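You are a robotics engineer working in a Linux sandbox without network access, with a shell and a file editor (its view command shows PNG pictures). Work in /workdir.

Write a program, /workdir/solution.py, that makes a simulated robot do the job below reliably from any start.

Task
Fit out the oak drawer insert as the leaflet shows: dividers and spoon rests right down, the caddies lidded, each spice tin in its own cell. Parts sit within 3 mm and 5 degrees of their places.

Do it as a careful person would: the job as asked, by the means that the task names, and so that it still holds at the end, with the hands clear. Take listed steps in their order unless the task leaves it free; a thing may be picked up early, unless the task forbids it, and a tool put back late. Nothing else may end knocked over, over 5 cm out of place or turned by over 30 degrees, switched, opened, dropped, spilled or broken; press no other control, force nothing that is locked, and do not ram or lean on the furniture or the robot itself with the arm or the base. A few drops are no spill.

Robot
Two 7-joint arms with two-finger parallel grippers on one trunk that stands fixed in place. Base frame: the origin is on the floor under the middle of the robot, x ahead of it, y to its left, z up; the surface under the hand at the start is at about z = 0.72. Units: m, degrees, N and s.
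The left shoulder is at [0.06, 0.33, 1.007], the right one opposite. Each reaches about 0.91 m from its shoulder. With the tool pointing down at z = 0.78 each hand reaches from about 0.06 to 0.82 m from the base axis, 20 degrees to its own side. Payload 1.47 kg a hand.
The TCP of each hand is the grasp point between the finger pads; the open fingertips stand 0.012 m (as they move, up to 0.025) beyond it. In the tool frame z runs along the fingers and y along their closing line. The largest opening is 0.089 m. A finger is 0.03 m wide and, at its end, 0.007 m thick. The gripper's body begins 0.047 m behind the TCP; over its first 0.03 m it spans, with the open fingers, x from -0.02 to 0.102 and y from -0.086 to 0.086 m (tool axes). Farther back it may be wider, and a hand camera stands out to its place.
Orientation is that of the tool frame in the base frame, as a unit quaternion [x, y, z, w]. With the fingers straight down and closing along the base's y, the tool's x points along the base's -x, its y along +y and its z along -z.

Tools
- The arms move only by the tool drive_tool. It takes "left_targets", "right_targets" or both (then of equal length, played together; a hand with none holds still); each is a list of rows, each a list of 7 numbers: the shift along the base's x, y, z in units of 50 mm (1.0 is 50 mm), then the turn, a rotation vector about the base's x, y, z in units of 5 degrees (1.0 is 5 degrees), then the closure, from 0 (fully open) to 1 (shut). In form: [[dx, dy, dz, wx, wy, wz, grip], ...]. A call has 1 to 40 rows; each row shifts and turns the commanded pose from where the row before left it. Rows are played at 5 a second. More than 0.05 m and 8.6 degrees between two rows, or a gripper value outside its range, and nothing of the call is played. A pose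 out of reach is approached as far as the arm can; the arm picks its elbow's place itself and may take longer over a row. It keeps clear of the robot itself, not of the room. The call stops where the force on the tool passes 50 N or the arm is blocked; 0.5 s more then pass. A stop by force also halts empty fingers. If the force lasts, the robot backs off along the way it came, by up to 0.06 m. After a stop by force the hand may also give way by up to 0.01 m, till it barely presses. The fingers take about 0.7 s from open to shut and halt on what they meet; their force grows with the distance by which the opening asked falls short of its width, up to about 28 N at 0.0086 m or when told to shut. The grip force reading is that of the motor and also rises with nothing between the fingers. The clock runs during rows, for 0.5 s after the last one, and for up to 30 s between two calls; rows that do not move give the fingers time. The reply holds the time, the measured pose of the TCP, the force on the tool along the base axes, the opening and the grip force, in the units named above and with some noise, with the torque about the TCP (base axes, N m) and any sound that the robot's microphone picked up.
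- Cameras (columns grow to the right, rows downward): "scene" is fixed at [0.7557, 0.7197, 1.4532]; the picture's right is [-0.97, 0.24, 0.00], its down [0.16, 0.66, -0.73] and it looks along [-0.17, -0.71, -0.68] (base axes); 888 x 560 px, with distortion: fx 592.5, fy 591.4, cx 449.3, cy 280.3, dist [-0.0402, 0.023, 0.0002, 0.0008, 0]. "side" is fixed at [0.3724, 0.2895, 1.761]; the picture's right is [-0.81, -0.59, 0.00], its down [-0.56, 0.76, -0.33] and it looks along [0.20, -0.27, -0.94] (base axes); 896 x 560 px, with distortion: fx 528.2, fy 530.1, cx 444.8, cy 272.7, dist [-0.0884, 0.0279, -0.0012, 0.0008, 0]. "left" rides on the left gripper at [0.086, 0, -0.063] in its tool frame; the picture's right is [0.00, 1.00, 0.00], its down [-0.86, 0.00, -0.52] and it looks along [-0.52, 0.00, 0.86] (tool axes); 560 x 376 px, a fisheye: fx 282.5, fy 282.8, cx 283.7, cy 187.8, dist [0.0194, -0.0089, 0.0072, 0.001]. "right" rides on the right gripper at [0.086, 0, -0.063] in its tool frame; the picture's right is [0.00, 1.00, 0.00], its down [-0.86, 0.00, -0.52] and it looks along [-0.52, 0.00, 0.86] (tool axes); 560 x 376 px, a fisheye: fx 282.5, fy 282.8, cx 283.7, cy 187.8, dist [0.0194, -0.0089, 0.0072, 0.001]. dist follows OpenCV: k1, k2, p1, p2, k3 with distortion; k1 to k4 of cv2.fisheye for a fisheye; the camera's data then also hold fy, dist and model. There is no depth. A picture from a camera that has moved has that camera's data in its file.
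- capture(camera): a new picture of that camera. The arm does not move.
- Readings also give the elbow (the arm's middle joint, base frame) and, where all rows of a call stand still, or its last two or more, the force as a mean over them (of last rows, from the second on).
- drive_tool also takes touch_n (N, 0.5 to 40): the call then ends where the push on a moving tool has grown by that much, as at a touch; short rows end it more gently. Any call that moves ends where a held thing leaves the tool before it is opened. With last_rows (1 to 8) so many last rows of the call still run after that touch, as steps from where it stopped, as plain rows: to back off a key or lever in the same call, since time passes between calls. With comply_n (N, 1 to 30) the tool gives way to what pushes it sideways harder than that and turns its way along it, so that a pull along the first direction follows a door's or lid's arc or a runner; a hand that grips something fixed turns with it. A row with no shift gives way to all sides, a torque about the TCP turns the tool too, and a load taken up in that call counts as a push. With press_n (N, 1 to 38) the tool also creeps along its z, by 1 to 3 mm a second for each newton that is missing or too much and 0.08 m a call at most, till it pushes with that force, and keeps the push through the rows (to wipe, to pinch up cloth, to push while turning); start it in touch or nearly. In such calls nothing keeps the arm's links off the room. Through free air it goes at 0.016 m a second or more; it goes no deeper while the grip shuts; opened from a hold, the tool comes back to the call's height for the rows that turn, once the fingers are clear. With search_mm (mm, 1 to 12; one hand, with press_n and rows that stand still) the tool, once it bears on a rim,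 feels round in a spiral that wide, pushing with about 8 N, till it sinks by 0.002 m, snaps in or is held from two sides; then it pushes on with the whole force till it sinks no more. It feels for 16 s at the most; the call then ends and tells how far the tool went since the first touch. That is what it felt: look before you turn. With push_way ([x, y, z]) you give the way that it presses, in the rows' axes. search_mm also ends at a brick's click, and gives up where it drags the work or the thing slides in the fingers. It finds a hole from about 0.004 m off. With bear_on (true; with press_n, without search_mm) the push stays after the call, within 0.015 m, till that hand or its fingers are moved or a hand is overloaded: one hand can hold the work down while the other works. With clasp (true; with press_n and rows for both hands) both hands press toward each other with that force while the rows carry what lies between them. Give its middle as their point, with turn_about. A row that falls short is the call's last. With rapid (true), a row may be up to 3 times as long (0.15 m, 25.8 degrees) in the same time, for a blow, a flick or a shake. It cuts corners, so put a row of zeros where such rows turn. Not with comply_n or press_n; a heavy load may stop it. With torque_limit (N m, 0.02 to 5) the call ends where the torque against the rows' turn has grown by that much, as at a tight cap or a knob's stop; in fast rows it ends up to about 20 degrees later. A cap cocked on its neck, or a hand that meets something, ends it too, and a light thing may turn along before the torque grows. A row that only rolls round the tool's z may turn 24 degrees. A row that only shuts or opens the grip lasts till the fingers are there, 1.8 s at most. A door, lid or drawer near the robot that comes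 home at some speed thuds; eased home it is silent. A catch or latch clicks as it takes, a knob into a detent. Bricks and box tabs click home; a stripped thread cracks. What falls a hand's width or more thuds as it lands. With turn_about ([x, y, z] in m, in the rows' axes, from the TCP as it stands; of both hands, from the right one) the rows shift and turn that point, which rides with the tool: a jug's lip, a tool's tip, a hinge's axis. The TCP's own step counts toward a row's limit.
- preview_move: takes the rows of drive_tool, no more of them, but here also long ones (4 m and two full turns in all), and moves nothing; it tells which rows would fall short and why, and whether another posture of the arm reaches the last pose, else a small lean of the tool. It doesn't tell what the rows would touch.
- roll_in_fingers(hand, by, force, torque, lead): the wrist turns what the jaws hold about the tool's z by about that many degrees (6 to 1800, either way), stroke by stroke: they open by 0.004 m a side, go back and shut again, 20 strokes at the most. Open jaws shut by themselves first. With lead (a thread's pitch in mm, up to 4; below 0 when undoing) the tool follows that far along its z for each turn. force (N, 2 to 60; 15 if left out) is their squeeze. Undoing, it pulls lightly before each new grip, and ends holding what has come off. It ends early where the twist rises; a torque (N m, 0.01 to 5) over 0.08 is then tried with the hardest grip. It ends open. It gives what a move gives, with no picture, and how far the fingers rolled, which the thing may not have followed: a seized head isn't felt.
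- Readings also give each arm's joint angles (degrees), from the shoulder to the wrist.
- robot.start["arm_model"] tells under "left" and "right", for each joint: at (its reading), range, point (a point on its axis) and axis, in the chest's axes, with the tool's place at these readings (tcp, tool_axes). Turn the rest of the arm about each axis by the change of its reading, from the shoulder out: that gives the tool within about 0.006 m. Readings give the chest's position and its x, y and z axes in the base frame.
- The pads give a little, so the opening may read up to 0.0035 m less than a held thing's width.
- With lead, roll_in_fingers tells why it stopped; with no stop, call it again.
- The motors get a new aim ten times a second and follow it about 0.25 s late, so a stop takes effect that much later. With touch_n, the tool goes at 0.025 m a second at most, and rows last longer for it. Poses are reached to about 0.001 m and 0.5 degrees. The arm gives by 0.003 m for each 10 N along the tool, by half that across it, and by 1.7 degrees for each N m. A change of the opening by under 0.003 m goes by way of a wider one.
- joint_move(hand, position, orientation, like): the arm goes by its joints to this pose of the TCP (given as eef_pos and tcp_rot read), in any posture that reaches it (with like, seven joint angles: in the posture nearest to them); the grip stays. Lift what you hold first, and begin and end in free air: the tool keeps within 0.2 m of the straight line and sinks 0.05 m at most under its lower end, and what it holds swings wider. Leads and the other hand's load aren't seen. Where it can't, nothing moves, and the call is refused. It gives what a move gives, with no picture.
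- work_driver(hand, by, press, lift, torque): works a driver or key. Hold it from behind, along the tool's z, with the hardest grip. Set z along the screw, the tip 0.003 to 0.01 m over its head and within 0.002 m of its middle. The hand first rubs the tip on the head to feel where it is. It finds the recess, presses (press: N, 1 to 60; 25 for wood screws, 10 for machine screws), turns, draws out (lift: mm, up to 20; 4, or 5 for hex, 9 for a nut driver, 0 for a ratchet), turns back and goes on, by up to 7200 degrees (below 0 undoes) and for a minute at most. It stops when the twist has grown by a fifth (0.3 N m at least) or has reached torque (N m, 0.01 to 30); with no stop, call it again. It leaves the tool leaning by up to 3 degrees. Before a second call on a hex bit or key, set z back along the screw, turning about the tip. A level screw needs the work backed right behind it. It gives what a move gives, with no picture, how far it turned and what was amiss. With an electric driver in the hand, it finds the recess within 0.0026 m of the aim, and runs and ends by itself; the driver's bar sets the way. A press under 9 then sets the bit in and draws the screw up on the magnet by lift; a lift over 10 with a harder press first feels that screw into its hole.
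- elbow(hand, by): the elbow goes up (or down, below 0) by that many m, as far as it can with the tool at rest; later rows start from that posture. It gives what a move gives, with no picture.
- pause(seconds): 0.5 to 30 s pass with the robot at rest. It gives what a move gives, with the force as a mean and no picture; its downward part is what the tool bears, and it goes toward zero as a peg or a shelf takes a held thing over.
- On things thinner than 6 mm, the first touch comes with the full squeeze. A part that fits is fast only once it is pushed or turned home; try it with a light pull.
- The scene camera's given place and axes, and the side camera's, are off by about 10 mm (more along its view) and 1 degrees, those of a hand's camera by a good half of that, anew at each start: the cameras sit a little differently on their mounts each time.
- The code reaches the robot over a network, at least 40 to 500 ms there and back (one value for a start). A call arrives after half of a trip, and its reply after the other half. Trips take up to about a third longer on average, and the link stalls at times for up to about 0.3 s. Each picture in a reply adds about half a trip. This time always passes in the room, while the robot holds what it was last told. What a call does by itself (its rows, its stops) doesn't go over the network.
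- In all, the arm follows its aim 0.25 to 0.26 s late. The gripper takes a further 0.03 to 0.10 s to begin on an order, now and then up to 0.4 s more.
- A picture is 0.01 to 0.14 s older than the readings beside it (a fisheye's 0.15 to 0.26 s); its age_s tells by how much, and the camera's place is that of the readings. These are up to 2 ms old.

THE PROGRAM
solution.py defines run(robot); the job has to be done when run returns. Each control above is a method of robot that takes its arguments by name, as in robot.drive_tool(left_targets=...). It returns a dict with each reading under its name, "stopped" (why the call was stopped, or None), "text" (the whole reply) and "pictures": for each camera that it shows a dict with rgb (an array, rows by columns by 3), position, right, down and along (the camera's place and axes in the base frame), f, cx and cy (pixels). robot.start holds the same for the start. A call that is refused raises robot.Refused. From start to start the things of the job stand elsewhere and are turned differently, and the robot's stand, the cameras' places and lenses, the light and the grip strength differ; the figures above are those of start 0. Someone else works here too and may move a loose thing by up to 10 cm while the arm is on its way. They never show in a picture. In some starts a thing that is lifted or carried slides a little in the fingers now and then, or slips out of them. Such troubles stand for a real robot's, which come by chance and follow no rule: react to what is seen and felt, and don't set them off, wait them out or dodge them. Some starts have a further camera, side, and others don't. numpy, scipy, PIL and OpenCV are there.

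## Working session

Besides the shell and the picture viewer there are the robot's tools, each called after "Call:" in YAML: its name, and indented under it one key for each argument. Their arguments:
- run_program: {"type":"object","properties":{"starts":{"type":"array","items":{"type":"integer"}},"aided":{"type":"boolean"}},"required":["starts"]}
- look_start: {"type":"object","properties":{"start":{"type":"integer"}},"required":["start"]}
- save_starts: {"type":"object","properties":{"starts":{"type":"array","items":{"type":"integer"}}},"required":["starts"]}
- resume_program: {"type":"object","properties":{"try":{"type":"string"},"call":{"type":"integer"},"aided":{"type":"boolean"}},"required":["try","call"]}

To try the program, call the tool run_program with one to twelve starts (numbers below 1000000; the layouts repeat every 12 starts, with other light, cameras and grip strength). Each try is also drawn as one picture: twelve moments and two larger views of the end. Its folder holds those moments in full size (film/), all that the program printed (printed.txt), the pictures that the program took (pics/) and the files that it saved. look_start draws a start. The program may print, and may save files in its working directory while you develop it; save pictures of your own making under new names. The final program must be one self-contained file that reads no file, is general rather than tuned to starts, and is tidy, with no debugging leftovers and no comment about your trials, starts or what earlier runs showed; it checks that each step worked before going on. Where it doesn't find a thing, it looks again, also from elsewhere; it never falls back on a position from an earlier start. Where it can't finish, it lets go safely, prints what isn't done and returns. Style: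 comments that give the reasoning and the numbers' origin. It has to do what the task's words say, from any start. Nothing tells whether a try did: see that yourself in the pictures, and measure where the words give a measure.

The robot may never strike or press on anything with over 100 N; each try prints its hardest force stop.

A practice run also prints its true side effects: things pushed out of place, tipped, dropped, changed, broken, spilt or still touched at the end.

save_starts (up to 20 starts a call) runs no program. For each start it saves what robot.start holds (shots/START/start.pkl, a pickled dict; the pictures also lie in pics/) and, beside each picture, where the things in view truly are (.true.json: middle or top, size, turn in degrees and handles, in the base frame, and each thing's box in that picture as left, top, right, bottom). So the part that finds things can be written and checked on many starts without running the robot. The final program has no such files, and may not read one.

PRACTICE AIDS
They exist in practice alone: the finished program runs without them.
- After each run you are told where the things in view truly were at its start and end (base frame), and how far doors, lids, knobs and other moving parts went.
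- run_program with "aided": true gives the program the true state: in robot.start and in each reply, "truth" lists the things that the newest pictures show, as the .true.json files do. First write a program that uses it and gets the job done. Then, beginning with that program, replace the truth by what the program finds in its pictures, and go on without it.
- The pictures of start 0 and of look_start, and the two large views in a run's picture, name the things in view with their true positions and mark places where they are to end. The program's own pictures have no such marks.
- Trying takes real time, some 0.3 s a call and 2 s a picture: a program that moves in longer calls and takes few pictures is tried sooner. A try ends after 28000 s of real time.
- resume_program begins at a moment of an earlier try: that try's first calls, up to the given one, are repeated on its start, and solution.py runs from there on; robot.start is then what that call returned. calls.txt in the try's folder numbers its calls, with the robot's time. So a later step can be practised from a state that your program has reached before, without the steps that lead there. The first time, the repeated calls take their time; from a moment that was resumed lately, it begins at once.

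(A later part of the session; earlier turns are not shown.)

```bash
cd /workdir; cat src/70_job.py
```

```text
# ================================================================ the job

SAFE = 120              # mm over the table at which an empty hand travels: the lids' knobs end at 90
SQUEEZE = 10            # the grip is at its hardest when asked for 8.6 mm less than the width
IN_PLACE = (2.5, 4)     # mm and degrees: the 3 and 5 asked for, less what the pictures may be off by
TRIES = 12              # for each place


class Job:
    def __init__(self, robot):
        self.arms, self.bench = Arms(robot), Bench()
        self.planner = Planner(self.bench, self.arms.hands)
        self.load = None
        self.tries = collections.Counter()
        self.searched = collections.defaultdict(list)       # part: the spots where it was sought in vain

    # ------------------------------------------------------------ getting about

    def lifted(self, tool, height, way=UP):
        """A tool's pose drawn back along a way, if need be, till all of the hand is that high over the table."""
        lowest = apply(tool, hand_shape(WIDEST / 2).points)[:, 2].min() - self.bench.table
        return pose(way / way[2] * max(0, height - lowest)) @ tool

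    def rise(self, hands):
        if any(self.lifted(hand.at, SAFE - 10)[2, 3] > hand.at[2, 3] for hand in hands):
            self.arms.move({hand: self.lifted(hand.at, SAFE) for hand in hands}, 25)
        for hand in hands:
            self.arms.raise_elbow(hand)

    def home(self, hand):
        return pose((400, 400 * hand.side, self.bench.table + 250), attitude(0))

    def park(self, hand):
        if not hand.parked:
            self.rise([hand])
            hand.closure = 0.0
            self.arms.move({hand: self.home(hand)})
            self.arms.unwind(hand, self.home(hand))
            hand.parked = True

    def travel(self, targets):
        """Take empty hands up, across and down, with the other one out of the way."""
        for hand in self.arms.hands:
            if hand not in targets:
                self.park(hand)
        self.rise(targets)
        over = {hand: self.lifted(tool, SAFE) for hand, tool in targets.items()}
        self.arms.go(over)
        if any(over[hand][2, 3] > tool[2, 3] + 1 for hand, tool in targets.items()):
            self.arms.go(targets, 25)

    def view_from(self, hand, tool):
        hand.closure = 0.0
        self.travel({hand: tool})
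        return self.arms.look(hand)

    def views_about(self, spot, first=45):
        """Views of a spot from straight above and from four sides, as far as the arms get there."""
        spot = np.array([*np.clip(spot[:2], *BENCH), self.bench.table + 35])
        directions = [turn(0, 0, yaw) @ turn(0, 33, 0) @ UP for yaw in range(first, first + 360, 90)] + [UP]
        stations = [self.planner.view(spot, direction, self.bench.table + SAFE) for direction in directions]
        stations = sorted(filter(None, stations), key=lambda s: (s[0].parked, s[0].side, s[0].twist(s[1])))
        return [self.view_from(*station) for station in stations]

    # ------------------------------------------------------------ finding things

    def survey(self):
        """Pictures of the whole bench, each hand over its own half. The camera looks 31 degrees
        back toward the fingers, so a tool tilted outward by nearly that looks straight down."""
        stations = [(420, 330, 210, 0, -20), (580, 390, 190, 0, -25), (720, 350, 190, 0, -30), (720, 180, 190, 0, -30),
                    (690, 30, 190, -10, -30), (560, 190, 190, 0, -25), (540, 20, 210, 0, -25), (450, 120, 170, 0, -10)]
        return [self.view_from(hand, pose((x, y * hand.side, self.bench.table + z), attitude(0, tilt_x * hand.side, tilt_y)))
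                for hand in self.arms.hands for x, y, z, tilt_x, tilt_y in stations]

    def views_round_insert(self):
        """Near views of the insert with the hands turned and tilted every way, for calibrate()."""
        stations = [(0, 150, 150, -100, -20, 0), (20, 70, 140, -125, 0, 0), (-20, 140, 130, 0, 0, -10),
                    (0, 120, 150, 90, 0, 0), (0, 190, 140, 100, 20, 0)]
        return [self.view_from(hand, pose(self.bench.insert.at[:3, 3] + (x, y * hand.side, z),
                                          attitude(yaw * hand.side, tilt_x * hand.side, tilt_y)))
                for hand in self.arms.hands[::-1] for x, y, z, yaw, tilt_x, tilt_y in stations]

    def take_stock(self):
        """Find the insert, calibrate the cameras on it, and find the parts."""
        bench, insert = self.bench, Thing(INSERT.shape)
        for hand in self.arms.hands:
            self.rise([hand])
            # The wrist may swing wide as it unwinds: this is done well away from the wall.
            self.arms.unwind(hand, pose((0, -100 * hand.side, 0)) @ self.home(hand))
        views = self.survey()
        bench.insert.at = insert.at = proposals(INSERT, [np.eye(3)], bench.table, 0, views, BENCH, [])[0]
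        views += self.views_round_insert()
        bench.insert.at = None
        calibrate(insert, views, [], self.arms.hands)
        # Its outline is the same either way round; the grooves and the channel aren't.
        insert = max(insert, Thing(INSERT.shape, insert.at @ pose(rotation=turn(0, 0, 180))), key=lambda way: support(way, views, [])[0])
        if calibrate(insert, views, [], self.arms.hands) < SEEN:
            raise Mishap("the insert isn't to be seen")
        bench.insert.at, bench.table = insert.at, insert.at[2, 3]
        log("insert", show(insert.at), [delta(h.mount_error, np.eye(4)) for h in self.arms.hands])  #D
        # A small part's edges may fit a bit of a large one, so the large ones go first. What is
        # found no longer misleads, which gives a second round a better chance.
        for part in 2 * sorted(bench.parts, key=lambda p: -p.shape.size.prod()):
            if part.at is None:
                bench.find(part, views)
        bench.note_layout()

    def search(self):
        """Look for each thing that has gone astray: about where it last was, then ever farther off."""
        def stations(part):
            grid = spots((360, 560, 760), (-420, -210, 0, 210, 420), self.bench.table)
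            last = grid[0] if part.last is None else apply(part.last, part.shape.middle)
            return [last, last] + sorted(grid, key=lambda spot: np.linalg.norm(spot - last))

        while True:
            wanted = [(part, spot) for part in self.bench.missing() for spot in stations(part)[len(self.searched[part]):]]
            if not wanted:
                return
            part, spot = wanted[0]
            self.searched[part].append(spot)
            log("search", part.name, spot.round())  #D
            self.bench.take_in(part, self.views_about(spot, 45 * len(self.searched[part])), spot)
            if part.at is not None:
                del self.searched[part]

    # ------------------------------------------------------------ handling a part

    def pick(self, part, planner):
        """Plan, look at the part once more from just above it, and take hold of it; returns the plan."""
        arms, bench = self.arms, self.bench
        for _ in range(3):
            plan, believed = planner(), part.corners
            if plan is None:
                return None
            log("plan", part.name, round(plan.cost, 1), plan.width, {h.name: (h.angles(part.at @ t).round(), t[:3, 3].round()) for h, t in plan.holds.items()})  #D
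            # The fingers come in as steeply as the pads' planes allow.
            closing = part.at[:3, :3] @ next(iter(plan.holds.values()))[:3, 1]
            way, top = unit(UP - closing * closing[2]), part.corners[:, 2].max() - bench.table
            for hand in plan.holds:
                hand.closure = 0.0 if plan.width < 10 else float(max(0, 1 - (plan.width + 40) / WIDEST))
            around = max(top, 60, bench.top_under(part.corners, 70, part) - bench.table)
            self.travel({hand: self.lifted(part.at @ plan.lean @ hold, around + 12, way) for hand, hold in plan.holds.items()})
            if not bench.confirm(part, [arms.look(hand) for hand in plan.holds], 0.8 * SEEN):
                raise Mishap(f"the {part.name} isn't where it was")
            if np.abs(part.corners - believed).max() < 4:
                break
        hands, tools = list(plan.holds), {hand: part.at @ plan.lean @ hold for hand, hold in plan.holds.items()}
        part.failed += tools.values()
        roomy = all(np.isfinite(self.planner.cost(hand, tool[None], plan.width, GAP, part)) for hand, tool in tools.items())
        arms.open_to(hands, plan.width + 2 * (GAP if roomy else TIGHT))
        for targets, within in (({hand: self.lifted(tool, top + 3, way) for hand, tool in tools.items()}, (1.2, 1.2, 2, 1, 1, 1)),
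                                (tools, (1, 1, 0.8, 1, 1, 1))):
            if arms.move(targets, 4, touch_n=5):
                raise Mishap(f"the fingers met something by the {part.name}")
            arms.settle(targets, within)
        self.load = self.close_on(part, plan, tools)
        del part.failed[-len(hands):]
        return plan

    def close_on(self, part, plan, tools):
        """Shut the fingers, which were to be at these tool poses; returns the load."""
        holds = {}
        for hand, tool in tools.items():
            # The pads centre the part and square it up; only errors within their plane remain.
            error = inverse(tool) @ hand.at
            holds[hand] = plan.holds[hand] @ pose(error[:3, 3] * [1, 0, 1], turn(0, turn_vector(error[:3, :3])[1], 0))
        self.arms.open_to(tools, plan.width - SQUEEZE)
        if not all(hand.holds(plan.width) for hand in tools):
            self.arms.open_to(tools, max(plan.width, *(hand.opening for hand in tools)) + 2 * GAP)
            raise Mishap(f"the fingers didn't get the {part.name}")
        return Load(self.arms, part, holds, plan.width)

    def transport(self, place):
        """Lift the load and carry it to above a place, 15 mm clear of all that stands in between
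        and of any part that may stand there unnoticed (62 mm)."""
        load, part = self.load, self.load.part
        swept = np.vstack(np.linspace(part.corners, apply(place, part.shape.corners), 30))
        height = max(self.bench.top_under(swept, 20, part), self.bench.table + 62) + 15
        load.carry(load.above(part.at, height), 12)
        inject(self, load.above(place, height))  #D
        load.carry(load.above(place, height))

    def let_go(self):
        load, self.load = self.load, None
        self.arms.open_to(load.holds, max(load.width, *(hand.opening for hand in load.holds)) + 2 * TIGHT)
        self.arms.move({hand: self.lifted(hand.at, SAFE - 10) for hand in load.holds}, 10)
        self.arms.open_to(load.holds, WIDEST)

    def set_down(self, rotations):
        """Put the load down on a free place, in the first of these rotations that the arms can manage."""
        load, part = self.load, self.load.part
        for rotation in rotations:
            costs = [(sum(self.planner.cost(hand, (at @ hold)[None], load.width, TIGHT, part)[0]
                          for hand, hold in load.holds.items()) + abs(at[1, 3]) / 100, at)
                     for at in self.planner.free_places(part, rotation)]
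            cost, place = min(costs, key=lambda option: option[0], default=(np.inf, None))
            if np.isfinite(cost):
                break
        else:
            raise Mishap(f"there is no room to put the {part.name} down")
        self.transport(place)
        load.move(raised(place, 12), 5, touch_n=4)
        load.settle(raised(place, 12), (2, 2, 3, 0.7, 0.7, 2))
        load.move(raised(place, -10), 1.5, touch_n=4)
        self.bench.put(part, raised(place, 0) if angle(part.at[:3, 2], place[:3, 2]) > 3 else pose((*part.at[:2, 3], place[2, 3]), place[:3, :3]))
        self.let_go()

    def free_hands(self):
        """Put down whatever is held. Failing that, sink till it rests on something and let go there."""
        if self.load is None:
            return
        load = self.load
        try:
            if load.secure():
                return self.set_down([load.taken_from[:3, :3], load.part.at[:3, :3]])
        except Mishap as mishap:
            print(mishap)
        if any(hand.squeeze > 3 and hand.opening > 3 for hand in load.holds):
            sink = min(hand.at[2, 3] for hand in load.holds) - self.bench.table - 25
            self.arms.move({hand: raised(hand.at, -sink) for hand in load.holds}, 2.5, touch_n=4)
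        load.follow()
        self.bench.lose(load.part)
        self.let_go()

    def stand_up(self, part, rotation):
        """Stand a part that can't be fitted from where it lies upright on a free place."""
        plan = self.pick(part, lambda: self.planner.upright(part, rotation))
        if plan is None:
            return False
        if plan.relay:
            # Long parts are brought clear of the kit before they are turned.
            self.load.carry(self.load.above(part.at, self.bench.table + SAFE), 12)
            self.load.carry(self.load.above(pose(apply(plan.place, part.shape.middle) - part.middle) @ part.at, self.bench.table + SAFE))
            self.load.carry(plan.place)
            self.take_over(part, plan.relay)
            rotation = plan.relay.place[:3, :3]
        else:
            rotation = plan.place[:3, :3]
        self.set_down([rotation])
        return True

    def come_beside(self, part, tools):
        """Bring shut fingers down to poses next to a part."""
        part.failed += tools.values()
        for hand in tools:
            hand.closure = 1.0
        self.travel({hand: self.lifted(tool, SAFE - 20) for hand, tool in tools.items()})
        if self.arms.move({hand: raised(tool, 3) for hand, tool in tools.items()}, 4, touch_n=4):
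            raise Mishap(f"the fingers met something by the {part.name}")
        self.arms.settle(tools, (1, 1, 0.8, 1, 1, 1))

    def shove(self, part):
        """Push a part that no grip suits out into the open; returns False if no push helps."""
        push = self.planner.shove(part)
        if push is None:
            return False
        hand, tool, shift = push
        log("shove", part.name, hand.name, hand.angles(tool).round(), tool[:3, 3].round(), shift.round())  #D
        self.come_beside(part, {hand: tool})
        # No part weighs over 1.5 N: a push of 4 N means that it has jammed.
        self.arms.move({hand: pose(shift) @ tool}, 5, touch_n=4)
        self.arms.move({hand: pose(-3 * unit(shift)) @ hand.at})
        self.bench.lose(part, pose((hand.at - tool)[:3, 3] * (1, 1, 0)) @ part.at)
        return True

    def clasp(self, part):
        """Lift a long divider that no grip suits by its ends, between both hands, and lay it down
        in the open; returns False if that can't be done."""
        arms, plan = self.arms, self.planner.clasp(part)
        if plan is None:
            return False
        tools, shift = plan
        log("clasp", part.name, [(h.angles(t).round(), t[:3, 3].round()) for h, t in tools.items()], shift.round())  #D
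        self.come_beside(part, tools)
        inward = {hand: unit((part.middle - tool[:3, 3]) * (1, 1, 0)) for hand, tool in tools.items()}
        if not arms.move({hand: pose((RUN_UP + 6) * inward[hand]) @ tool for hand, tool in tools.items()}, 1.5, touch_n=4):
            raise Mishap(f"the fingers didn't get the {part.name}")
        # The hands press within one call, so its 40 rows do it all: press, up, across, and down to 3 mm over the table.
        swept = np.vstack(np.linspace(part.corners, part.corners + shift, 30))
        up = (self.bench.top_under(swept, 30, part) + 25 - part.corners[:, 2].min()) * UP
        legs = ((3, 0 * UP), (8, up), (20, shift * (1, 1, 0)), (9, (shift[2] + 3) * UP - up))
        rows = [np.r_[leg / count, 0, 0, 0] for count, leg in legs for _ in range(count)]
        arms.play({hand: rows for hand in tools}, press_n=10, clasp=True)
        self.bench.lose(part, pose(np.mean([hand.at - tool for hand, tool in tools.items()], 0)[:3, 3]) @ part.at)
        arms.move({hand: pose(-12 * inward[hand]) @ hand.at for hand in tools}, 3)
        return True

    def take_over(self, part, plan):
        """Pass the load to the other hand."""
        arms, (giver,), ((taker, hold),) = self.arms, self.load.holds, plan.holds.items()
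        tool, width = part.at @ hold, self.load.width
        log("take over", taker.name, taker.angles(tool).round(), plan.width, hold[:3, 3].round())  #D
        arms.open_to([taker], plan.width + 2 * GAP)
        try:
            arms.go({taker: tool @ pose(-130 * UP)})
            arms.go({taker: tool @ pose(-60 * UP)}, 20)
            arms.settle({taker: tool @ pose(-60 * UP)}, (1, 1, 1, 1, 1, 1))
            if arms.move({taker: tool}, 4, touch_n=4):
                raise Mishap(f"the fingers met something by the {part.name}")
            arms.settle({taker: tool}, (0.8, 0.8, 0.8, 1, 1, 1))
            self.load = self.close_on(part, plan, {taker: tool})
            self.load.taken_from = plan.place
            arms.open_to([giver], width + 2 * GAP)
        finally:
            spare = arms.other(*self.load.holds)
            arms.move({spare: spare.at @ pose(-110 * UP)}, 10)
            self.park(spare)

    # ------------------------------------------------------------ fitting a part

    def filler(self, number):
        return next((part for part in self.bench.parts if part.place == number), None)

    def target(self, number):
        """Where a place of the leaflet is now. A lid's is on its caddy, which has 1.5 mm of play."""
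        seat = LEAFLET[number].seat
        if LEAFLET[number].kind is LID:
            caddy = min((p.seat for p in self.bench.parts if p.kind is CADDY), key=lambda s: np.linalg.norm((s - seat)[:2, 3]))
            seat = pose((*caddy[:2, 3], seat[2, 3]), turn(0, 0, bearing(caddy[:3, 0])))
        return self.bench.insert.at @ seat

    def accept(self, part, number):
        """Count a part as fitted if it is in that place."""
        mismatch = part.kind.mismatch(part.at, self.target(number))
        log("accept", part.name, np.round(mismatch, 2), (inverse(self.target(number)) @ part.at)[:3, 3].round(1))  #D
        if np.less(mismatch, IN_PLACE).all():
            part.place, part.seat = number, inverse(self.bench.insert.at) @ part.at
        return part.place == number

    def witness(self, part, holder):
        """A view of a held board's face, which its own hand's camera sees only edge on."""
        hand = self.arms.other(holder)
        out = unit(part.at[:3, 1] * [1, 1, 0] * np.sign(part.at[1, 1]) * hand.side)
        tool = pose(part.middle + 130 * out + 160 * UP, attitude(bearing(out), *20 * np.cross(UP, out)[:2]))
        self.arms.go({hand: tool})
        view = self.arms.look(hand)
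        self.arms.go({hand: pose(80 * out) @ tool})
        # The two cameras differ by up to 1 mm: move this view so that it agrees on the insert.
        seen = Thing(INSERT.shape, self.bench.insert.at)
        if fit(seen, [view], self.bench.scene(self.bench.insert), (1, 1, 0.5, 0.01, 0.01, 0.2)) > SEEN:
            view.given = self.bench.insert.at @ inverse(seen.at) @ view.given
        return view

    def look_in_hand(self, doubtful):
        """See where the insert is, and whether the part has slid in the fingers. The pick is more exact
        than this picture, so a slide within its error is believed only when there is doubt."""
        load, part, bench = self.load, self.load.part, self.bench
        views = [self.arms.look(hand) for hand in load.holds]
        load.follow()
        if not bench.confirm(bench.insert, views, 0.8 * SEEN):
            raise Mishap("the insert isn't where it was")
        if part.kind is LONG:
            return
        (hand,), fits = load.holds, []
        view, error = (self.witness(part, hand), 1.8) if part.kind in (CROSS, REST) else (views[0], 2.8)
        scene = bench.scene(part) + [Thing(hand_shape(load.width), hand.at)] * (view.hand is not hand)
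        # It may have sunk by nearly as much as the fingers reached down over it.
        for sink in np.arange(0, max(1, part.corners[:, 2].max() - hand.at[2, 3] + fingertip(load.width) - 4), 9):
            seen = Thing(part.shape, raised(part.at, -sink), held=True)
            fits.append((fit(seen, [view], scene, (3, 1, 3, 0.1, 3, 3 if part.kind is LID else 0.1),
                             (6, 0, 6, 0, 7, 0), hand.at[:3, :3]) - 0.04 * (sink > 0), seen))
        score, seen = max(fits, key=lambda found: found[0])
        closing = hand.at[:3, 1]        # along this line the pads say more than the picture
        seen.at = pose(closing * (closing @ (part.middle - seen.middle))) @ seen.at
        slide = np.linalg.norm(seen.corners - part.corners, axis=1).max()
        log("hand fit", round(score, 2), round(slide, 1), (np.reshape(delta(seen.at, part.at), (2, 3)) @ hand.at[:3, :3]).round(1).ravel())  #D
        if score > 0.7 * SEEN and (slide > error or doubtful):
            load.holds[hand] = inverse(seen.at) @ hand.at
            load.follow()

    def lower(self, place, depth):
        """Put the load down into a place that is depth deep; returns whether it is well in.
        A push of 5 N is felt for sure, and doesn't yet turn a part in a shallow grip."""
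        load, part = self.load, self.load.part
        if load.move(raised(place, depth + 3), 3, touch_n=5):
            return False
        # The tightest places leave 0.5 mm a side and 1.5 mm of chamfer; 0.25 degrees is 0.45 mm at a cross divider's end.
        load.settle(raised(place, depth + 3), (0.5, 0.5, 1.5, 0.6, 0.6, 0.25 if part.kind in (LONG, CROSS) else 0.6))
        # Little guides a tin or a caddy (3.5 and 1.5 mm of play): it is centred once more just over the floor.
        if part.kind in (CADDY, *TINS.values()) and not load.move(raised(place, 4), 1.5, touch_n=5):
            load.settle(raised(place, 3), (0.5, 0.5, 1.5, 0.8, 0.8, 5))
        short = depth
        for force in (5, 7, 10, 10):
            before = short
            stopped = load.move(raised(place, -4), 1.5, touch_n=force)
            short = (part.corners - apply(place, part.shape.corners))[:, 2].max()
            log("lowered", bool(stopped), round(short, 2), delta(part.at, place), [h.force for h in load.holds])  #D
            if short < 1.5 or (force > 5 and before - short < 1):
                break
        return short < max(2.5, 0.25 * depth)

    def fit_part(self, part, number):
        """Take a part to a place; returns False if no grip suits both ends."""
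        bench, arms = self.bench, self.arms
        plan = self.pick(part, lambda: self.planner.into(part, self.target(number)))
        if plan is None:
            return False
        turned = inverse(self.target(number)) @ plan.place          # by one of its symmetries
        depth = PLUG if part.kind is LID else RIM - LEAFLET[number].seat[2, 3]
        self.transport(raised(plan.place, depth + 15))
        # A divider has under 2 mm of play along its length: if it catches, it is tried farther along.
        for attempt, along in enumerate((0, 0, -1.2, 1.2, -2.4, 2.4, -3.6, 3.6) if part.kind in (LONG, CROSS) else (0, 0, 0, 0)):
            self.look_in_hand(attempt > 0)
            place = self.target(number) @ turned
            if self.lower(place @ pose((along, 0, 0)), depth):
                break
            self.load.carry(raised(place, depth + 18), 8)
        else:
            raise Mishap(f"the {part.name} doesn't go down")
        hands = list(self.load.holds)
        self.let_go()
        bench.put(part, place)
        views = [arms.look(hand) for hand in hands]
        if not (self.measure(part, views) and self.accept(part, number)):
            raise Mishap(f"the {part.name} isn't seen in its place")
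        return True

    def measure(self, part, views):
        """Fit a part that should be in the insert; returns whether it shows. One view can't tell
        height and lean from place, so those are left free only where there are views all round."""
        seen, swing = Thing(part.shape, part.at), 80 / part.shape.size.max()
        doubt = (1.5, 1.5, 1.5, 1, swing, swing) if len(views) > 2 else (1.5, 1.5, 0.01, 0.01, 0.01, swing)
        score = fit(seen, views, self.bench.scene(part), doubt, axes=part.at[:3, :3])
        log("measure", part.name, round(score, 2), delta(seen.at, part.at))  #D
        self.bench.put(part, seen.at if score > 0.7 * SEEN else None)
        return part.at is not None

    def fill(self, number):
        """Get one place filled, or one step nearer to that."""
        bench = self.bench
        loose = [p for p in bench.parts if p.kind is LEAFLET[number].kind and p.place is None and p.at is not None]
        if bench.insert.at is None or not loose:
            raise Mishap(f"the {LEAFLET[number].kind.name if bench.insert.at is not None else 'insert'} isn't to be found")
        # One that has fallen may lie in the way of the others.
        part = min(loose, key=lambda p: (p.last is None, np.linalg.norm(p.middle[:2] - (300, 0))))
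        log("==== step", number, part.name)  #D
        if self.accept(part, number):
            return
        # Where neither a grip nor a push will do, a loose part next to it is taken out of the way.
        distances = {p: part.beside(apply(p.at, p.shape.points)).min() for p in bench.parts
                     if p is not part and p.place is None and p.at is not None}
        for chosen in [part] + sorted((p for p in distances if distances[p] < 45), key=distances.get):
            try:
                if chosen.kind is part.kind:
                    moved = self.fit_part(chosen, number) or self.stand_up(chosen, self.target(number)[:3, :3])
                else:
                    moved = self.stand_up(chosen, turn(0, 0, bearing(chosen.at[:3, 0])))
                if moved or chosen is part and (self.clasp(part) or self.shove(part)):
                    return
            except (Mishap, self.arms.robot.Refused):
                if self.load is None:
                    bench.lose(chosen)
                raise
        bench.lose(part)                # it may lie otherwise than was thought
        raise Mishap(f"no grip suits the {part.name}")

    def inspect(self, step):
        """Look at a finished step from all round, and again at the lids and tins next to it,
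        which the fingers may have shifted."""
        bench = self.bench
        middle = np.mean([self.target(n)[:3, 3] for n, place in enumerate(LEAFLET) if place.step == step], 0)
        log("==== inspect", step)  #D
        views = self.views_about(middle)
        if not bench.confirm(bench.insert, views, 0.8 * SEEN):
            raise Mishap("the insert isn't where it was")
        for part in bench.parts:
            number = part.place
            if number is not None and (LEAFLET[number].step == step or step >= 7 and LEAFLET[number].step >= 6):
                part.checked = self.measure(part, views) and self.accept(part, number)

    def undone(self):
        return [n for n in range(len(LEAFLET)) if not (self.filler(n) and self.filler(n).checked)]

    def advance(self):
        """Work on the earliest step that isn't done; returns False when there is nothing more to try."""
        undone = self.undone()
        due = [n for n in undone if LEAFLET[n].step == LEAFLET[undone[0]].step]
        empty = [n for n in due if not self.filler(n)]
        # After three tries at one place the step's others come first, which may clear the way.
        number = min(empty or due, key=lambda n: self.tries[n] // 3, default=None)
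        if number is None or self.tries[number] >= TRIES:
            return False
        self.tries[number] += 1
        self.free_hands()
        self.search()
        if empty:
            self.fill(number)
        else:
            self.inspect(LEAFLET[number].step)
        return True

    def attempt(self, action):
        """Do something that may go wrong; returns its result, or True after a mishap."""
        try:
            return action()
        except (Mishap, self.arms.robot.Refused) as mishap:
            print("Mishap:", mishap)
            log("MISHAP", mishap)  #D
            return True

    def run(self):
        for _ in range(3):
            if self.bench.insert.at is None or not self.bench.spots:
                self.attempt(self.take_stock)
        while self.bench.spots and self.attempt(self.advance):
            pass
        self.attempt(self.free_hands)
        for hand in self.arms.hands:
            self.attempt(functools.partial(self.park, hand))
        left = [LEAFLET[n].kind.name for n in self.undone()]
        print("Not done: " + ", ".join(left) if left else "All parts are in their places.")


def run(robot):
    Job(robot).run()
```

```bash
cd /workdir; cat src/00_head.py src/10_geometry.py src/20_kit.py
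```

```text
"""Fit out the oak drawer insert as its leaflet shows."""
import collections
import copy
import functools
import itertools

import cv2
import numpy as np
from scipy import ndimage
from scipy.spatial.transform import Rotation

cv2.setNumThreads(1)


# ================================================================ poses

UP = np.array([0.0, 0.0, 1.0])


def turn(*vector):
    """Rotation matrix of a rotation vector in degrees."""
    return cv2.Rodrigues(np.radians(np.array(vector, float)))[0]


def turn_vector(rotation):
    return Rotation.from_matrix(rotation).as_rotvec(degrees=True)


def pose(place=(0, 0, 0), rotation=np.eye(3)):
    result = np.eye(4)
    result[:3, :3], result[:3, 3] = rotation, place
    return result


def inverse(frame):
    return pose(-frame[:3, 3] @ frame[:3, :3], frame[:3, :3].T)


def apply(frame, points):
    return np.asarray(points) @ frame[:3, :3].T + frame[:3, 3]


def nudged(frame, step, pivot):
    """The frame shifted by step[:3] and turned by step[3:] about a pivot, in base axes."""
    rotation = turn(*step[3:])
    return pose(pivot + step[:3] - rotation @ pivot, rotation) @ frame


def difference(frame, other):
    """The shift and the turn, in base axes, that take the other frame to this one."""
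    return np.r_[frame[:3, 3] - other[:3, 3], turn_vector(frame[:3, :3] @ other[:3, :3].T)]


def raised(frame, height):
    return pose(height * UP) @ frame


def unit(vectors):
    return vectors / (np.linalg.norm(vectors, axis=-1, keepdims=True) + 1e-12)


def angle(a, b):
    return np.degrees(np.arccos(np.clip((unit(a) * unit(b)).sum(-1), -1, 1)))


def bearing(vectors):
    return np.degrees(np.arctan2(vectors[..., 1], vectors[..., 0]))


def wrapped(degrees, period=360):
    return (degrees + period / 2) % period - period / 2


def spread(low, high, pitch):
    """Midpoints of equal steps, about a pitch long, from low to high."""
    count = max(1, round((high - low) / pitch))
    return low + (np.arange(count) + 0.5) * (high - low) / count


# ================================================================ shapes

TOP, OAK, WALNUT, RED, GREEN, YELLOW, BLACK, STEEL, GRIPPER = range(9)


def box(stuff, x, y, z):
    """A solid from its extent along each axis: (from, to), or one number for a centred width."""
    extents = [(-e / 2, e / 2) if np.isscalar(e) else sorted(e) for e in (x, y, z)]
    return stuff, False, extents


def disc(stuff, diameter, z):
    return stuff, True, box(stuff, diameter, diameter, z)[2]


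def between(length, gaps, width):
    """The stretches of a centred length that are left between gaps of the given width."""
    ends = [-length / 2, *(g + s * width / 2 for g in gaps for s in (-1, 1)), length / 2]
    return list(zip(ends[::2], ends[1::2]))


class Shape:
    """A union of boxes and of cylinders along z, with sample points on its convex edges."""

    def __init__(self, solids, pitch=None):
        self.stuff, self.round, extents = map(np.array, zip(*solids))
        self.centres, self.halves = extents.mean(2), np.diff(extents)[..., 0] / 2
        self.low, self.high = extents[..., 0].min(0), extents[..., 1].max(0)
        self.middle, self.size = (self.low + self.high) / 2, self.high - self.low
        self.corners = self.middle + self.size / 2 * list(itertools.product((-1, 1), repeat=3))
        if pitch:
            self.sample_edges(pitch)

    def sample_edges(self, pitch):
        rows = []                       # point, tangent, the two faces' normals, stuff, smooth
        for centre, half, is_round, stuff in zip(self.centres, self.halves, self.round, self.stuff):
            if is_round:
                for yaw, side in itertools.product(spread(0, 360, 57 * pitch / half[0]), (-1, 1)):
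                    out, along, _ = turn(0, 0, yaw).T
                    rows.append((centre + out * half[0] + side * half[2] * UP, along, out, side * UP, stuff, False))
                # A cylinder's outline depends on the view: lines every 6 degrees stand for it.
                for yaw, z in itertools.product(spread(0, 360, 6), spread(-half[2], half[2], pitch)):
                    before, out, after = (turn(0, 0, yaw + d)[:, 0] for d in (-3, 0, 3))
                    rows.append((centre + out * half[0] + z * UP, UP, before, after, stuff, True))
                continue
            for axis, a, b in itertools.product(range(3), (-1, 1), (-1, 1)):
                along, first, second = np.roll(np.eye(3), -axis, 0) * [[1], [a], [b]]
                for s in spread(-half[axis], half[axis], pitch):
                    rows.append((centre + (first + second) * half + s * along, along, first, second, stuff, False))
        points, tangents, first, second, stuff, smooth = map(np.array, zip(*rows))
        # Where solids abut there is no edge: just outside either face must be air.
        inside = np.where(smooth[:, None], 0.0, 0.05)
        keep = ((self.distance(points + 0.2 * first - inside * second) > 0)
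                & (self.distance(points + 0.2 * second - inside * first) > 0))
        self.points, self.tangents, self.edge_stuff, self.smooth = (a[keep] for a in (points, tangents, stuff, smooth))
        self.normals = np.stack([first, second], 1)[keep]
        # A board's long edges would fit any long thing: its ends and notches must count for as much.
        self.weights = np.where(np.abs(self.tangents[:, 0]) > 0.99, min(1, 2 * self.size[1:].max() / self.size[0]), 1)

    def distance(self, points):
        """Distance of points from the surface, below zero inside."""
        offset = np.abs(points[:, None] - self.centres)
        radial = np.hypot(offset[:, self.round, 0], offset[:, self.round, 1])
        offset[:, self.round, 0], offset[:, self.round, 1] = radial, 0
        offset -= self.halves
        return (np.linalg.norm(np.maximum(offset, 0), axis=2) + np.minimum(offset.max(2), 0)).min(1)

    def cast(self, origin, rays):
        """How far each ray goes before it enters the shape (inf for a miss), and what it meets."""
        start = origin - self.centres
        slope = 1 / (rays[:, None] + 1e-12)
        enter = -start * slope - self.halves * np.abs(slope)
        leave = -start * slope + self.halves * np.abs(slope)
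        for k in np.flatnonzero(self.round):
            flat = (rays[:, :2] ** 2).sum(1) + 1e-12
            closest = -(rays[:, :2] @ start[k, :2]) / flat
            chord = closest ** 2 - (start[k, :2] @ start[k, :2] - self.halves[k, 0] ** 2) / flat
            chord = np.where(chord > 0, np.sqrt(np.abs(chord)), -1)
            enter[:, k, 0], leave[:, k, 0] = closest - chord, closest + chord
        enter, leave = enter.max(2), leave.min(2)
        depth = np.where((enter < leave) & (enter > 0), enter, np.inf)
        return depth.min(1), self.stuff[depth.argmin(1)]


class Thing:
    """A shape at a pose; the pose is None while its whereabouts are unknown."""

    def __init__(self, shape, at=None, name="", held=False):
        self.shape, self.at, self.name, self.held = shape, at, name, held

    @property
    def middle(self):
        return apply(self.at, self.shape.middle)

    @property
    def corners(self):
        return apply(self.at, self.shape.corners)

    def distance(self, points, limit=8.0):
        """Distance of points from the thing, up to a limit."""
        local, result = apply(inverse(self.at), points), np.full(len(points), limit)
        near = (np.abs(local - self.shape.middle) < self.shape.size / 2 + limit).all(1)
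        result[near] = np.minimum(limit, self.shape.distance(local[near]))
        return result

    def beside(self, points):
        """Distance of points from the thing's outline as seen from above, below zero inside."""
        outline = cv2.convexHull(np.float32(self.corners[:, :2]))
        return np.array([-cv2.pointPolygonTest(outline, (float(x), float(y)), True) for x, y in points[:, :2]])


def cast(things, origin, rays):
    """Depth and stuff of the nearest of several things along each ray; a miss is the table top."""
    depth, stuff = np.full(len(rays), np.inf), np.full(len(rays), TOP)
    for thing in things:
        start, local = apply(inverse(thing.at), origin), rays @ thing.at[:3, :3]
        ends = (np.stack([thing.shape.low, thing.shape.high])[:, None] - start) / (local + 1e-12)
        near = np.flatnonzero(ends.min(0).max(1) < np.minimum(ends.max(0).min(1), depth))
        if len(near):
            found, met = thing.shape.cast(start, local[near])
            closer = found < depth[near]
            depth[near[closer]], stuff[near[closer]] = found[closer], met[closer]
    return depth, stuff


# ================================================================ the kit
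# Sizes are measured on the parts. Each part's origin is the middle of its foot, with z up.
# In the insert, u runs along its length toward the cells and v across it.

FLOOR, RIM = 12, 56                     # heights of the insert's floor and of its walls
CHANNEL_U, CHANNEL_DEPTH = -94.3, 6     # the channel in the floor that takes the spoon rests
LONG_V, CROSS_U = (-34.5, 34.5), (55, 124)      # grooves for the dividers
ROWS_V, CELLS_U = (-69, 0, 69), (89.5, 158.5)   # middles of the 61 mm cells between them
SLOT = 9                                # grooves and notches, for dividers 8 mm thick
PLUG = 6                                # depth of a lid's plug
RACK = 5                                # how high the dividers stand in their racks


def comb(stuff, length, thickness, z, slots, width):
    """The boxes of a board along x that are left between slots."""
    return [box(stuff, x, thickness, z) for x in between(length, slots, width)]


def notched(stuff, length, thickness, back, root, tip, slots, width):
    """A board that is solid from height back to root and notched from there to tip. The notches'
    mouths are chamfered, which a step of 1.1 mm stands for."""
    mouth = tip - 1.1 * np.sign(tip - root)
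    return ([box(stuff, length, thickness, (back, root))]
            + comb(stuff, length, thickness, (root, mouth), slots, width)
            + comb(stuff, length, thickness, (mouth, tip), slots, width + 2.2))


def insert_solids():
    """Floor, 6 mm walls, and a 4 mm lining whose gaps are the grooves."""
    solids = [box(OAK, 398, 219, (0, FLOOR - CHANNEL_DEPTH))]
    solids += comb(OAK, 398, 219, (FLOOR - CHANNEL_DEPTH, FLOOR), [CHANNEL_U], 22)
    for side in (-1, 1):
        solids += [box(OAK, 398, (103.5 * side, 109.5 * side), (0, RIM)),
                   box(OAK, (193 * side, 199 * side), 207, (0, RIM))]
        solids += comb(OAK, 386, (99.5 * side, 103.5 * side), (0, RIM), CROSS_U, SLOT)
        solids += [box(OAK, (189 * side, 193 * side), v, (0, RIM)) for v in between(199, LONG_V, SLOT)]
    return solids


def rack_solids(length, slots):
    """A rack for dividers of that length, which stand on its 5 mm plate in the slots of two bars."""
    width, end = np.ptp(slots) + 30, 0.38 * length
    return [box(OAK, 2 * end, width, (-RACK, 0))] + [box(OAK, (side * end, side * (end - 20)), y, (0, 14))
                                                     for side in (-1, 1) for y in between(width, slots, 10.5)]


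def fingertip(opening):
    """How far the tips stand beyond the TCP: the fingers ride on 55 mm cranks, so the
    12 mm given for the open hand grow to 25 mm as it shuts."""
    return np.sqrt(55 ** 2 - (opening / 2 - 9) ** 2) - 30


def finger_solids(opening, margin=0.0):
    """Both fingers in the tool frame: 30 mm wide and 7 mm thick, with a rib from 6 mm up, then a joint."""
    tip, pad = fingertip(opening), opening / 2
    steps = ((7, -margin, 6), (13, 6 - margin, 40), (30, 40 - margin, 75))
    return [box(GRIPPER, 30 + 2 * margin, (side * pad, side * (pad + thick + margin)), (tip - a, tip - b))
            for side in (-1, 1) for thick, a, b in steps]


def skin(solid, pitch):
    """Points all over the faces of a box."""
    axes = [np.linspace(a, b, int(np.ceil((b - a) / pitch)) + 1) for a, b in solid[2]]
    points = np.array(list(itertools.product(*axes)))
    return points[((points == points.min(0)) | (points == points.max(0))).any(1)]


@functools.lru_cache(None)
def hand_shape(opening):
    """The hand in the tool frame: fingers, knuckles, body, its side box, the camera and the wrist.
    Its points cover the surface, most closely near the tips."""
    solids = finger_solids(opening) + [
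        box(GRIPPER, 40, 104 + 0.76 * opening, (fingertip(opening) - 55, -70)),
        box(GRIPPER, 76, 100, (-47, -140)), box(GRIPPER, (-55, -30), 36, (-78, -118)),
        box(GRIPPER, (70, 105), 32, (-63, -97)), box(GRIPPER, 90, 90, (-140, -290))]
    shape = Shape(solids)
    shape.points = np.vstack([skin(s, 4 + (fingertip(opening) - s[2][2][1]) / 6) for s in solids])
    return shape


def spots(x=0, y=0, z=0):
    return np.array(list(itertools.product(*map(np.atleast_1d, (x, y, z)))), float)


def both_ways(*values):
    return sorted({sign * value for value in values for sign in (-1, 1)})


Grip = collections.namedtuple("Grip", "tool width flaw")
ALONG_X, ALONG_Y, ALONG_Z = (0, 0, 90), (0, 0, 0), (90, 0, 0)       # turns of y onto a closing line


class Kind:
    """A kind of part. period: the turn about z after which it is the same again.
    pinches: where the pads may go, as (closing line, width, places of the pads' middle)."""

    def __init__(self, name, shape, stuff, period, pinches=()):
        self.name, self.shape, self.stuff, self.period, self.pinches = name, shape, stuff, period, pinches
        self.symmetries = np.array([pose(rotation=turn(0, 0, yaw)) for yaw in range(0, 360, period)])

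    def grip(self, closing, width, middle, swing):
        """Pads about a point of the part, the tool swung about the closing line. Its flaw grows as
        the contact narrows and as it moves out along the part, and is inf for a grip that won't do."""
        rotation = turn(*closing) @ turn(0, 180 + swing, 0)
        tool = pose(middle + rotation[:, 2] * (8 - fingertip(width)), rotation)     # tips 8 mm past the point
        pad = apply(tool, skin(box(GRIPPER, 30, (width / 2 - 0.8,) * 2, (-10, fingertip(width))), 1.5))
        touching = pad[self.shape.distance(pad) < 0.5] @ turn(*closing)
        contact = np.ptp(touching, axis=0)[[0, 2]].min() if len(touching) else 0
        if contact < 4.4 or self.shape.distance(apply(tool, hand_shape(width + 5).points)).min() < 1.2:
            return Grip(tool, width, np.inf)
        return Grip(tool, width, 60 / min(contact, 20) + abs(middle[0]) / 12)

    def grips(self):
        swings = both_ways(0, 8, 15, 22, 30, 45, 60, 75, 90, 105, 120, 135, 150, 165) + [180]
        grips = [self.grip(closing, width, middle, swing)
                 for closing, width, middles in self.pinches for middle in middles for swing in swings]
        return [grip for grip in grips if np.isfinite(grip.flaw)]

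    def lies(self):
        """The ways that a fallen part may lie, as rotations, those flat on a face first. They are
        22.5 degrees apart, and for a long part so close that its ends are within 8 mm of one."""
        steps = max(4, round(self.shape.size[0] / 20))
        turns = itertools.product(np.arange(16) * 22.5, np.arange(-steps, steps + 1) * 90 / steps)
        lies = []
        for roll, pitch in sorted(turns, key=lambda t: t[0] % 90 + t[1] % 90):
            lie = turn(0, pitch, 0) @ turn(roll, 0, 0)
            known = [(self.symmetries[:, :3, :3] @ other[2] @ lie[2]).max() for other in lies]
            if np.ptp(self.shape.corners @ lie[2]) < 120 and max(known, default=0) < np.cos(np.radians(60 / steps)):
                lies.append(lie)
        return lies

    def flips(self):
        """The turns about its middle that leave the part's outline much the same, though not the part."""
        size, middle, flips = self.shape.size, pose(self.shape.middle), [np.eye(4)]
        for rotation in Rotation.create_group("O").as_matrix():
            flip = middle @ pose(rotation=rotation) @ inverse(middle)
            if np.abs(np.abs(rotation) @ size - size).max() < 10 and min(self.mismatch(flip, f)[1] for f in flips) > 45:
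                flips.append(flip)
        return flips[1:]

    def mismatch(self, at, other):
        """Distance between the middles and angle between two poses, which may differ by a symmetry."""
        change = inverse(other) @ at
        twist = wrapped(turn_vector(change[:3, :3])[2], self.period) if self.period >= 90 else 0
        return np.linalg.norm(apply(change, self.shape.middle) - self.shape.middle), np.hypot(twist, angle(change[:3, 2], UP))


# Each kind's first pinch is the usual one; the others are for tight spots and for fallen parts.
FLAT = (0, 5.5, 8, 11, 14)              # pads on a lying board, with the tips clear of what it lies on
INSERT = Kind("insert", Shape(insert_solids(), 4), OAK, 360)
LONG = Kind("long divider", Shape(notched(OAK, 384, 8, 0, 22, 44, CROSS_U, SLOT), 3), OAK, 360,
            [(closing, 8, spots(both_ways(0, 35, 85), z=(14, 30))) for closing in (ALONG_Y, (0, 0, 180))]
            + [(closing, 44, spots(both_ways(0, 35, 85), both_ways(*FLAT), 22)) for closing in (ALONG_Z, (-90, 0, 0))])
CROSS = Kind("cross divider", Shape(notched(OAK, 205, 8, 44, 22, 0, LONG_V, SLOT), 2), OAK, 180,
             [(ALONG_Y, 8, spots(both_ways(0, 60, 85), z=(14, 30)))]
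             + [(closing, 44, spots(both_ways(0, 60, 85, 100), FLAT, 22)) for closing in (ALONG_Z, (-90, 0, 0))])
REST = Kind("spoon rest", Shape(notched(WALNUT, 58.8, 19.5, 0, 35, 50, (-18, 0, 18), 7.2), 2), WALNUT, 180,
            [(ALONG_Y, 19.5, spots(both_ways(0, 18), z=(14, 28, 34, 44))),
             (ALONG_X, 58.8, spots(0, both_ways(0, 5, 10), (10, 22, 42)))]
            + [(closing, 50, spots(0, (0, 5, 10), 25)) for closing in (ALONG_Z, (-90, 0, 0))])
CADDY = Kind("caddy", Shape([box(WALNUT, 58, 58, (0, 5))]
                            + [box(WALNUT, 58, (24 * s, 29 * s), (5, 58)) for s in (-1, 1)]
                            + [box(WALNUT, (24 * s, 29 * s), 48, (5, 58)) for s in (-1, 1)], 2), WALNUT, 90,
             [(ALONG_Y, 58, np.r_[spots(z=(2, 16, 30, 42, 54, 56, 58)), spots(both_ways(14, 27), z=29)])]
             + [(closing, 58, spots((0, 14, 27), z=29)) for closing in (ALONG_Z, (-90, 0, 0))])
LID = Kind("lid", Shape([box(OAK, 47, 47, (0, PLUG)), box(OAK, 58, 58, (PLUG, 12)),
                         disc(WALNUT, 15.7, (12, 25.6))], 2), OAK, 90,
           [((0, 0, yaw), 16, spots(z=(22, 24, 26, 27.5))) for yaw in (0, 45)]
           + [(ALONG_Y, 58, spots(both_ways(0, 14, 27), z=(0, 6, 12)))])
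TINS = {name: Kind(name + " tin", Shape([disc(STEEL, 52, (0, 1)), disc(STEEL, 54, (1, 48)),
                                         disc(colour, 56, (48, 61)), disc(colour, 54, (61, 62))], 2), colour, 15,
                   [(ALONG_Y, 56, spots(both_ways(0, 8), z=(44, 54, 57, 60.5))), (ALONG_Y, 54, spots(z=(4, 16, 28)))]
                   + [(closing, 62, spots((0, 14, 24), z=31)) for closing in (ALONG_Z, (-90, 0, 0))])
        for name, colour in (("pepper", BLACK), ("paprika", RED), ("thyme", GREEN), ("curry", YELLOW))}

# The leaflet's steps: each part's place in the insert. Seen with the cells to the right, the
# caddies fill the far row, pepper and paprika the middle one, thyme and curry the near one.
# The tins' step counts as two here: the middle row is checked while fingers still fit in beside it.
Place = collections.namedtuple("Place", "step kind seat")
ACROSS = turn(0, 0, 90)
LEAFLET = ([Place(2, LONG, pose((0, v, FLOOR))) for v in LONG_V]
           + [Place(3, CROSS, pose((u, 0, FLOOR), ACROSS)) for u in CROSS_U[::-1]]
           + [Place(4, REST, pose((CHANNEL_U, v, FLOOR - CHANNEL_DEPTH), ACROSS)) for v in ROWS_V[::-1]]
           + [Place(5, CADDY, pose((u, ROWS_V[2], FLOOR))) for u in CELLS_U]
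           + [Place(6, LID, pose((u, ROWS_V[2], FLOOR + 58 - PLUG))) for u in CELLS_U]
           + [Place(8 - row, TINS[name], pose((CELLS_U[column], ROWS_V[row], FLOOR))) for name, column, row
              in (("pepper", 0, 1), ("paprika", 1, 1), ("thyme", 0, 0), ("curry", 1, 0))])
```

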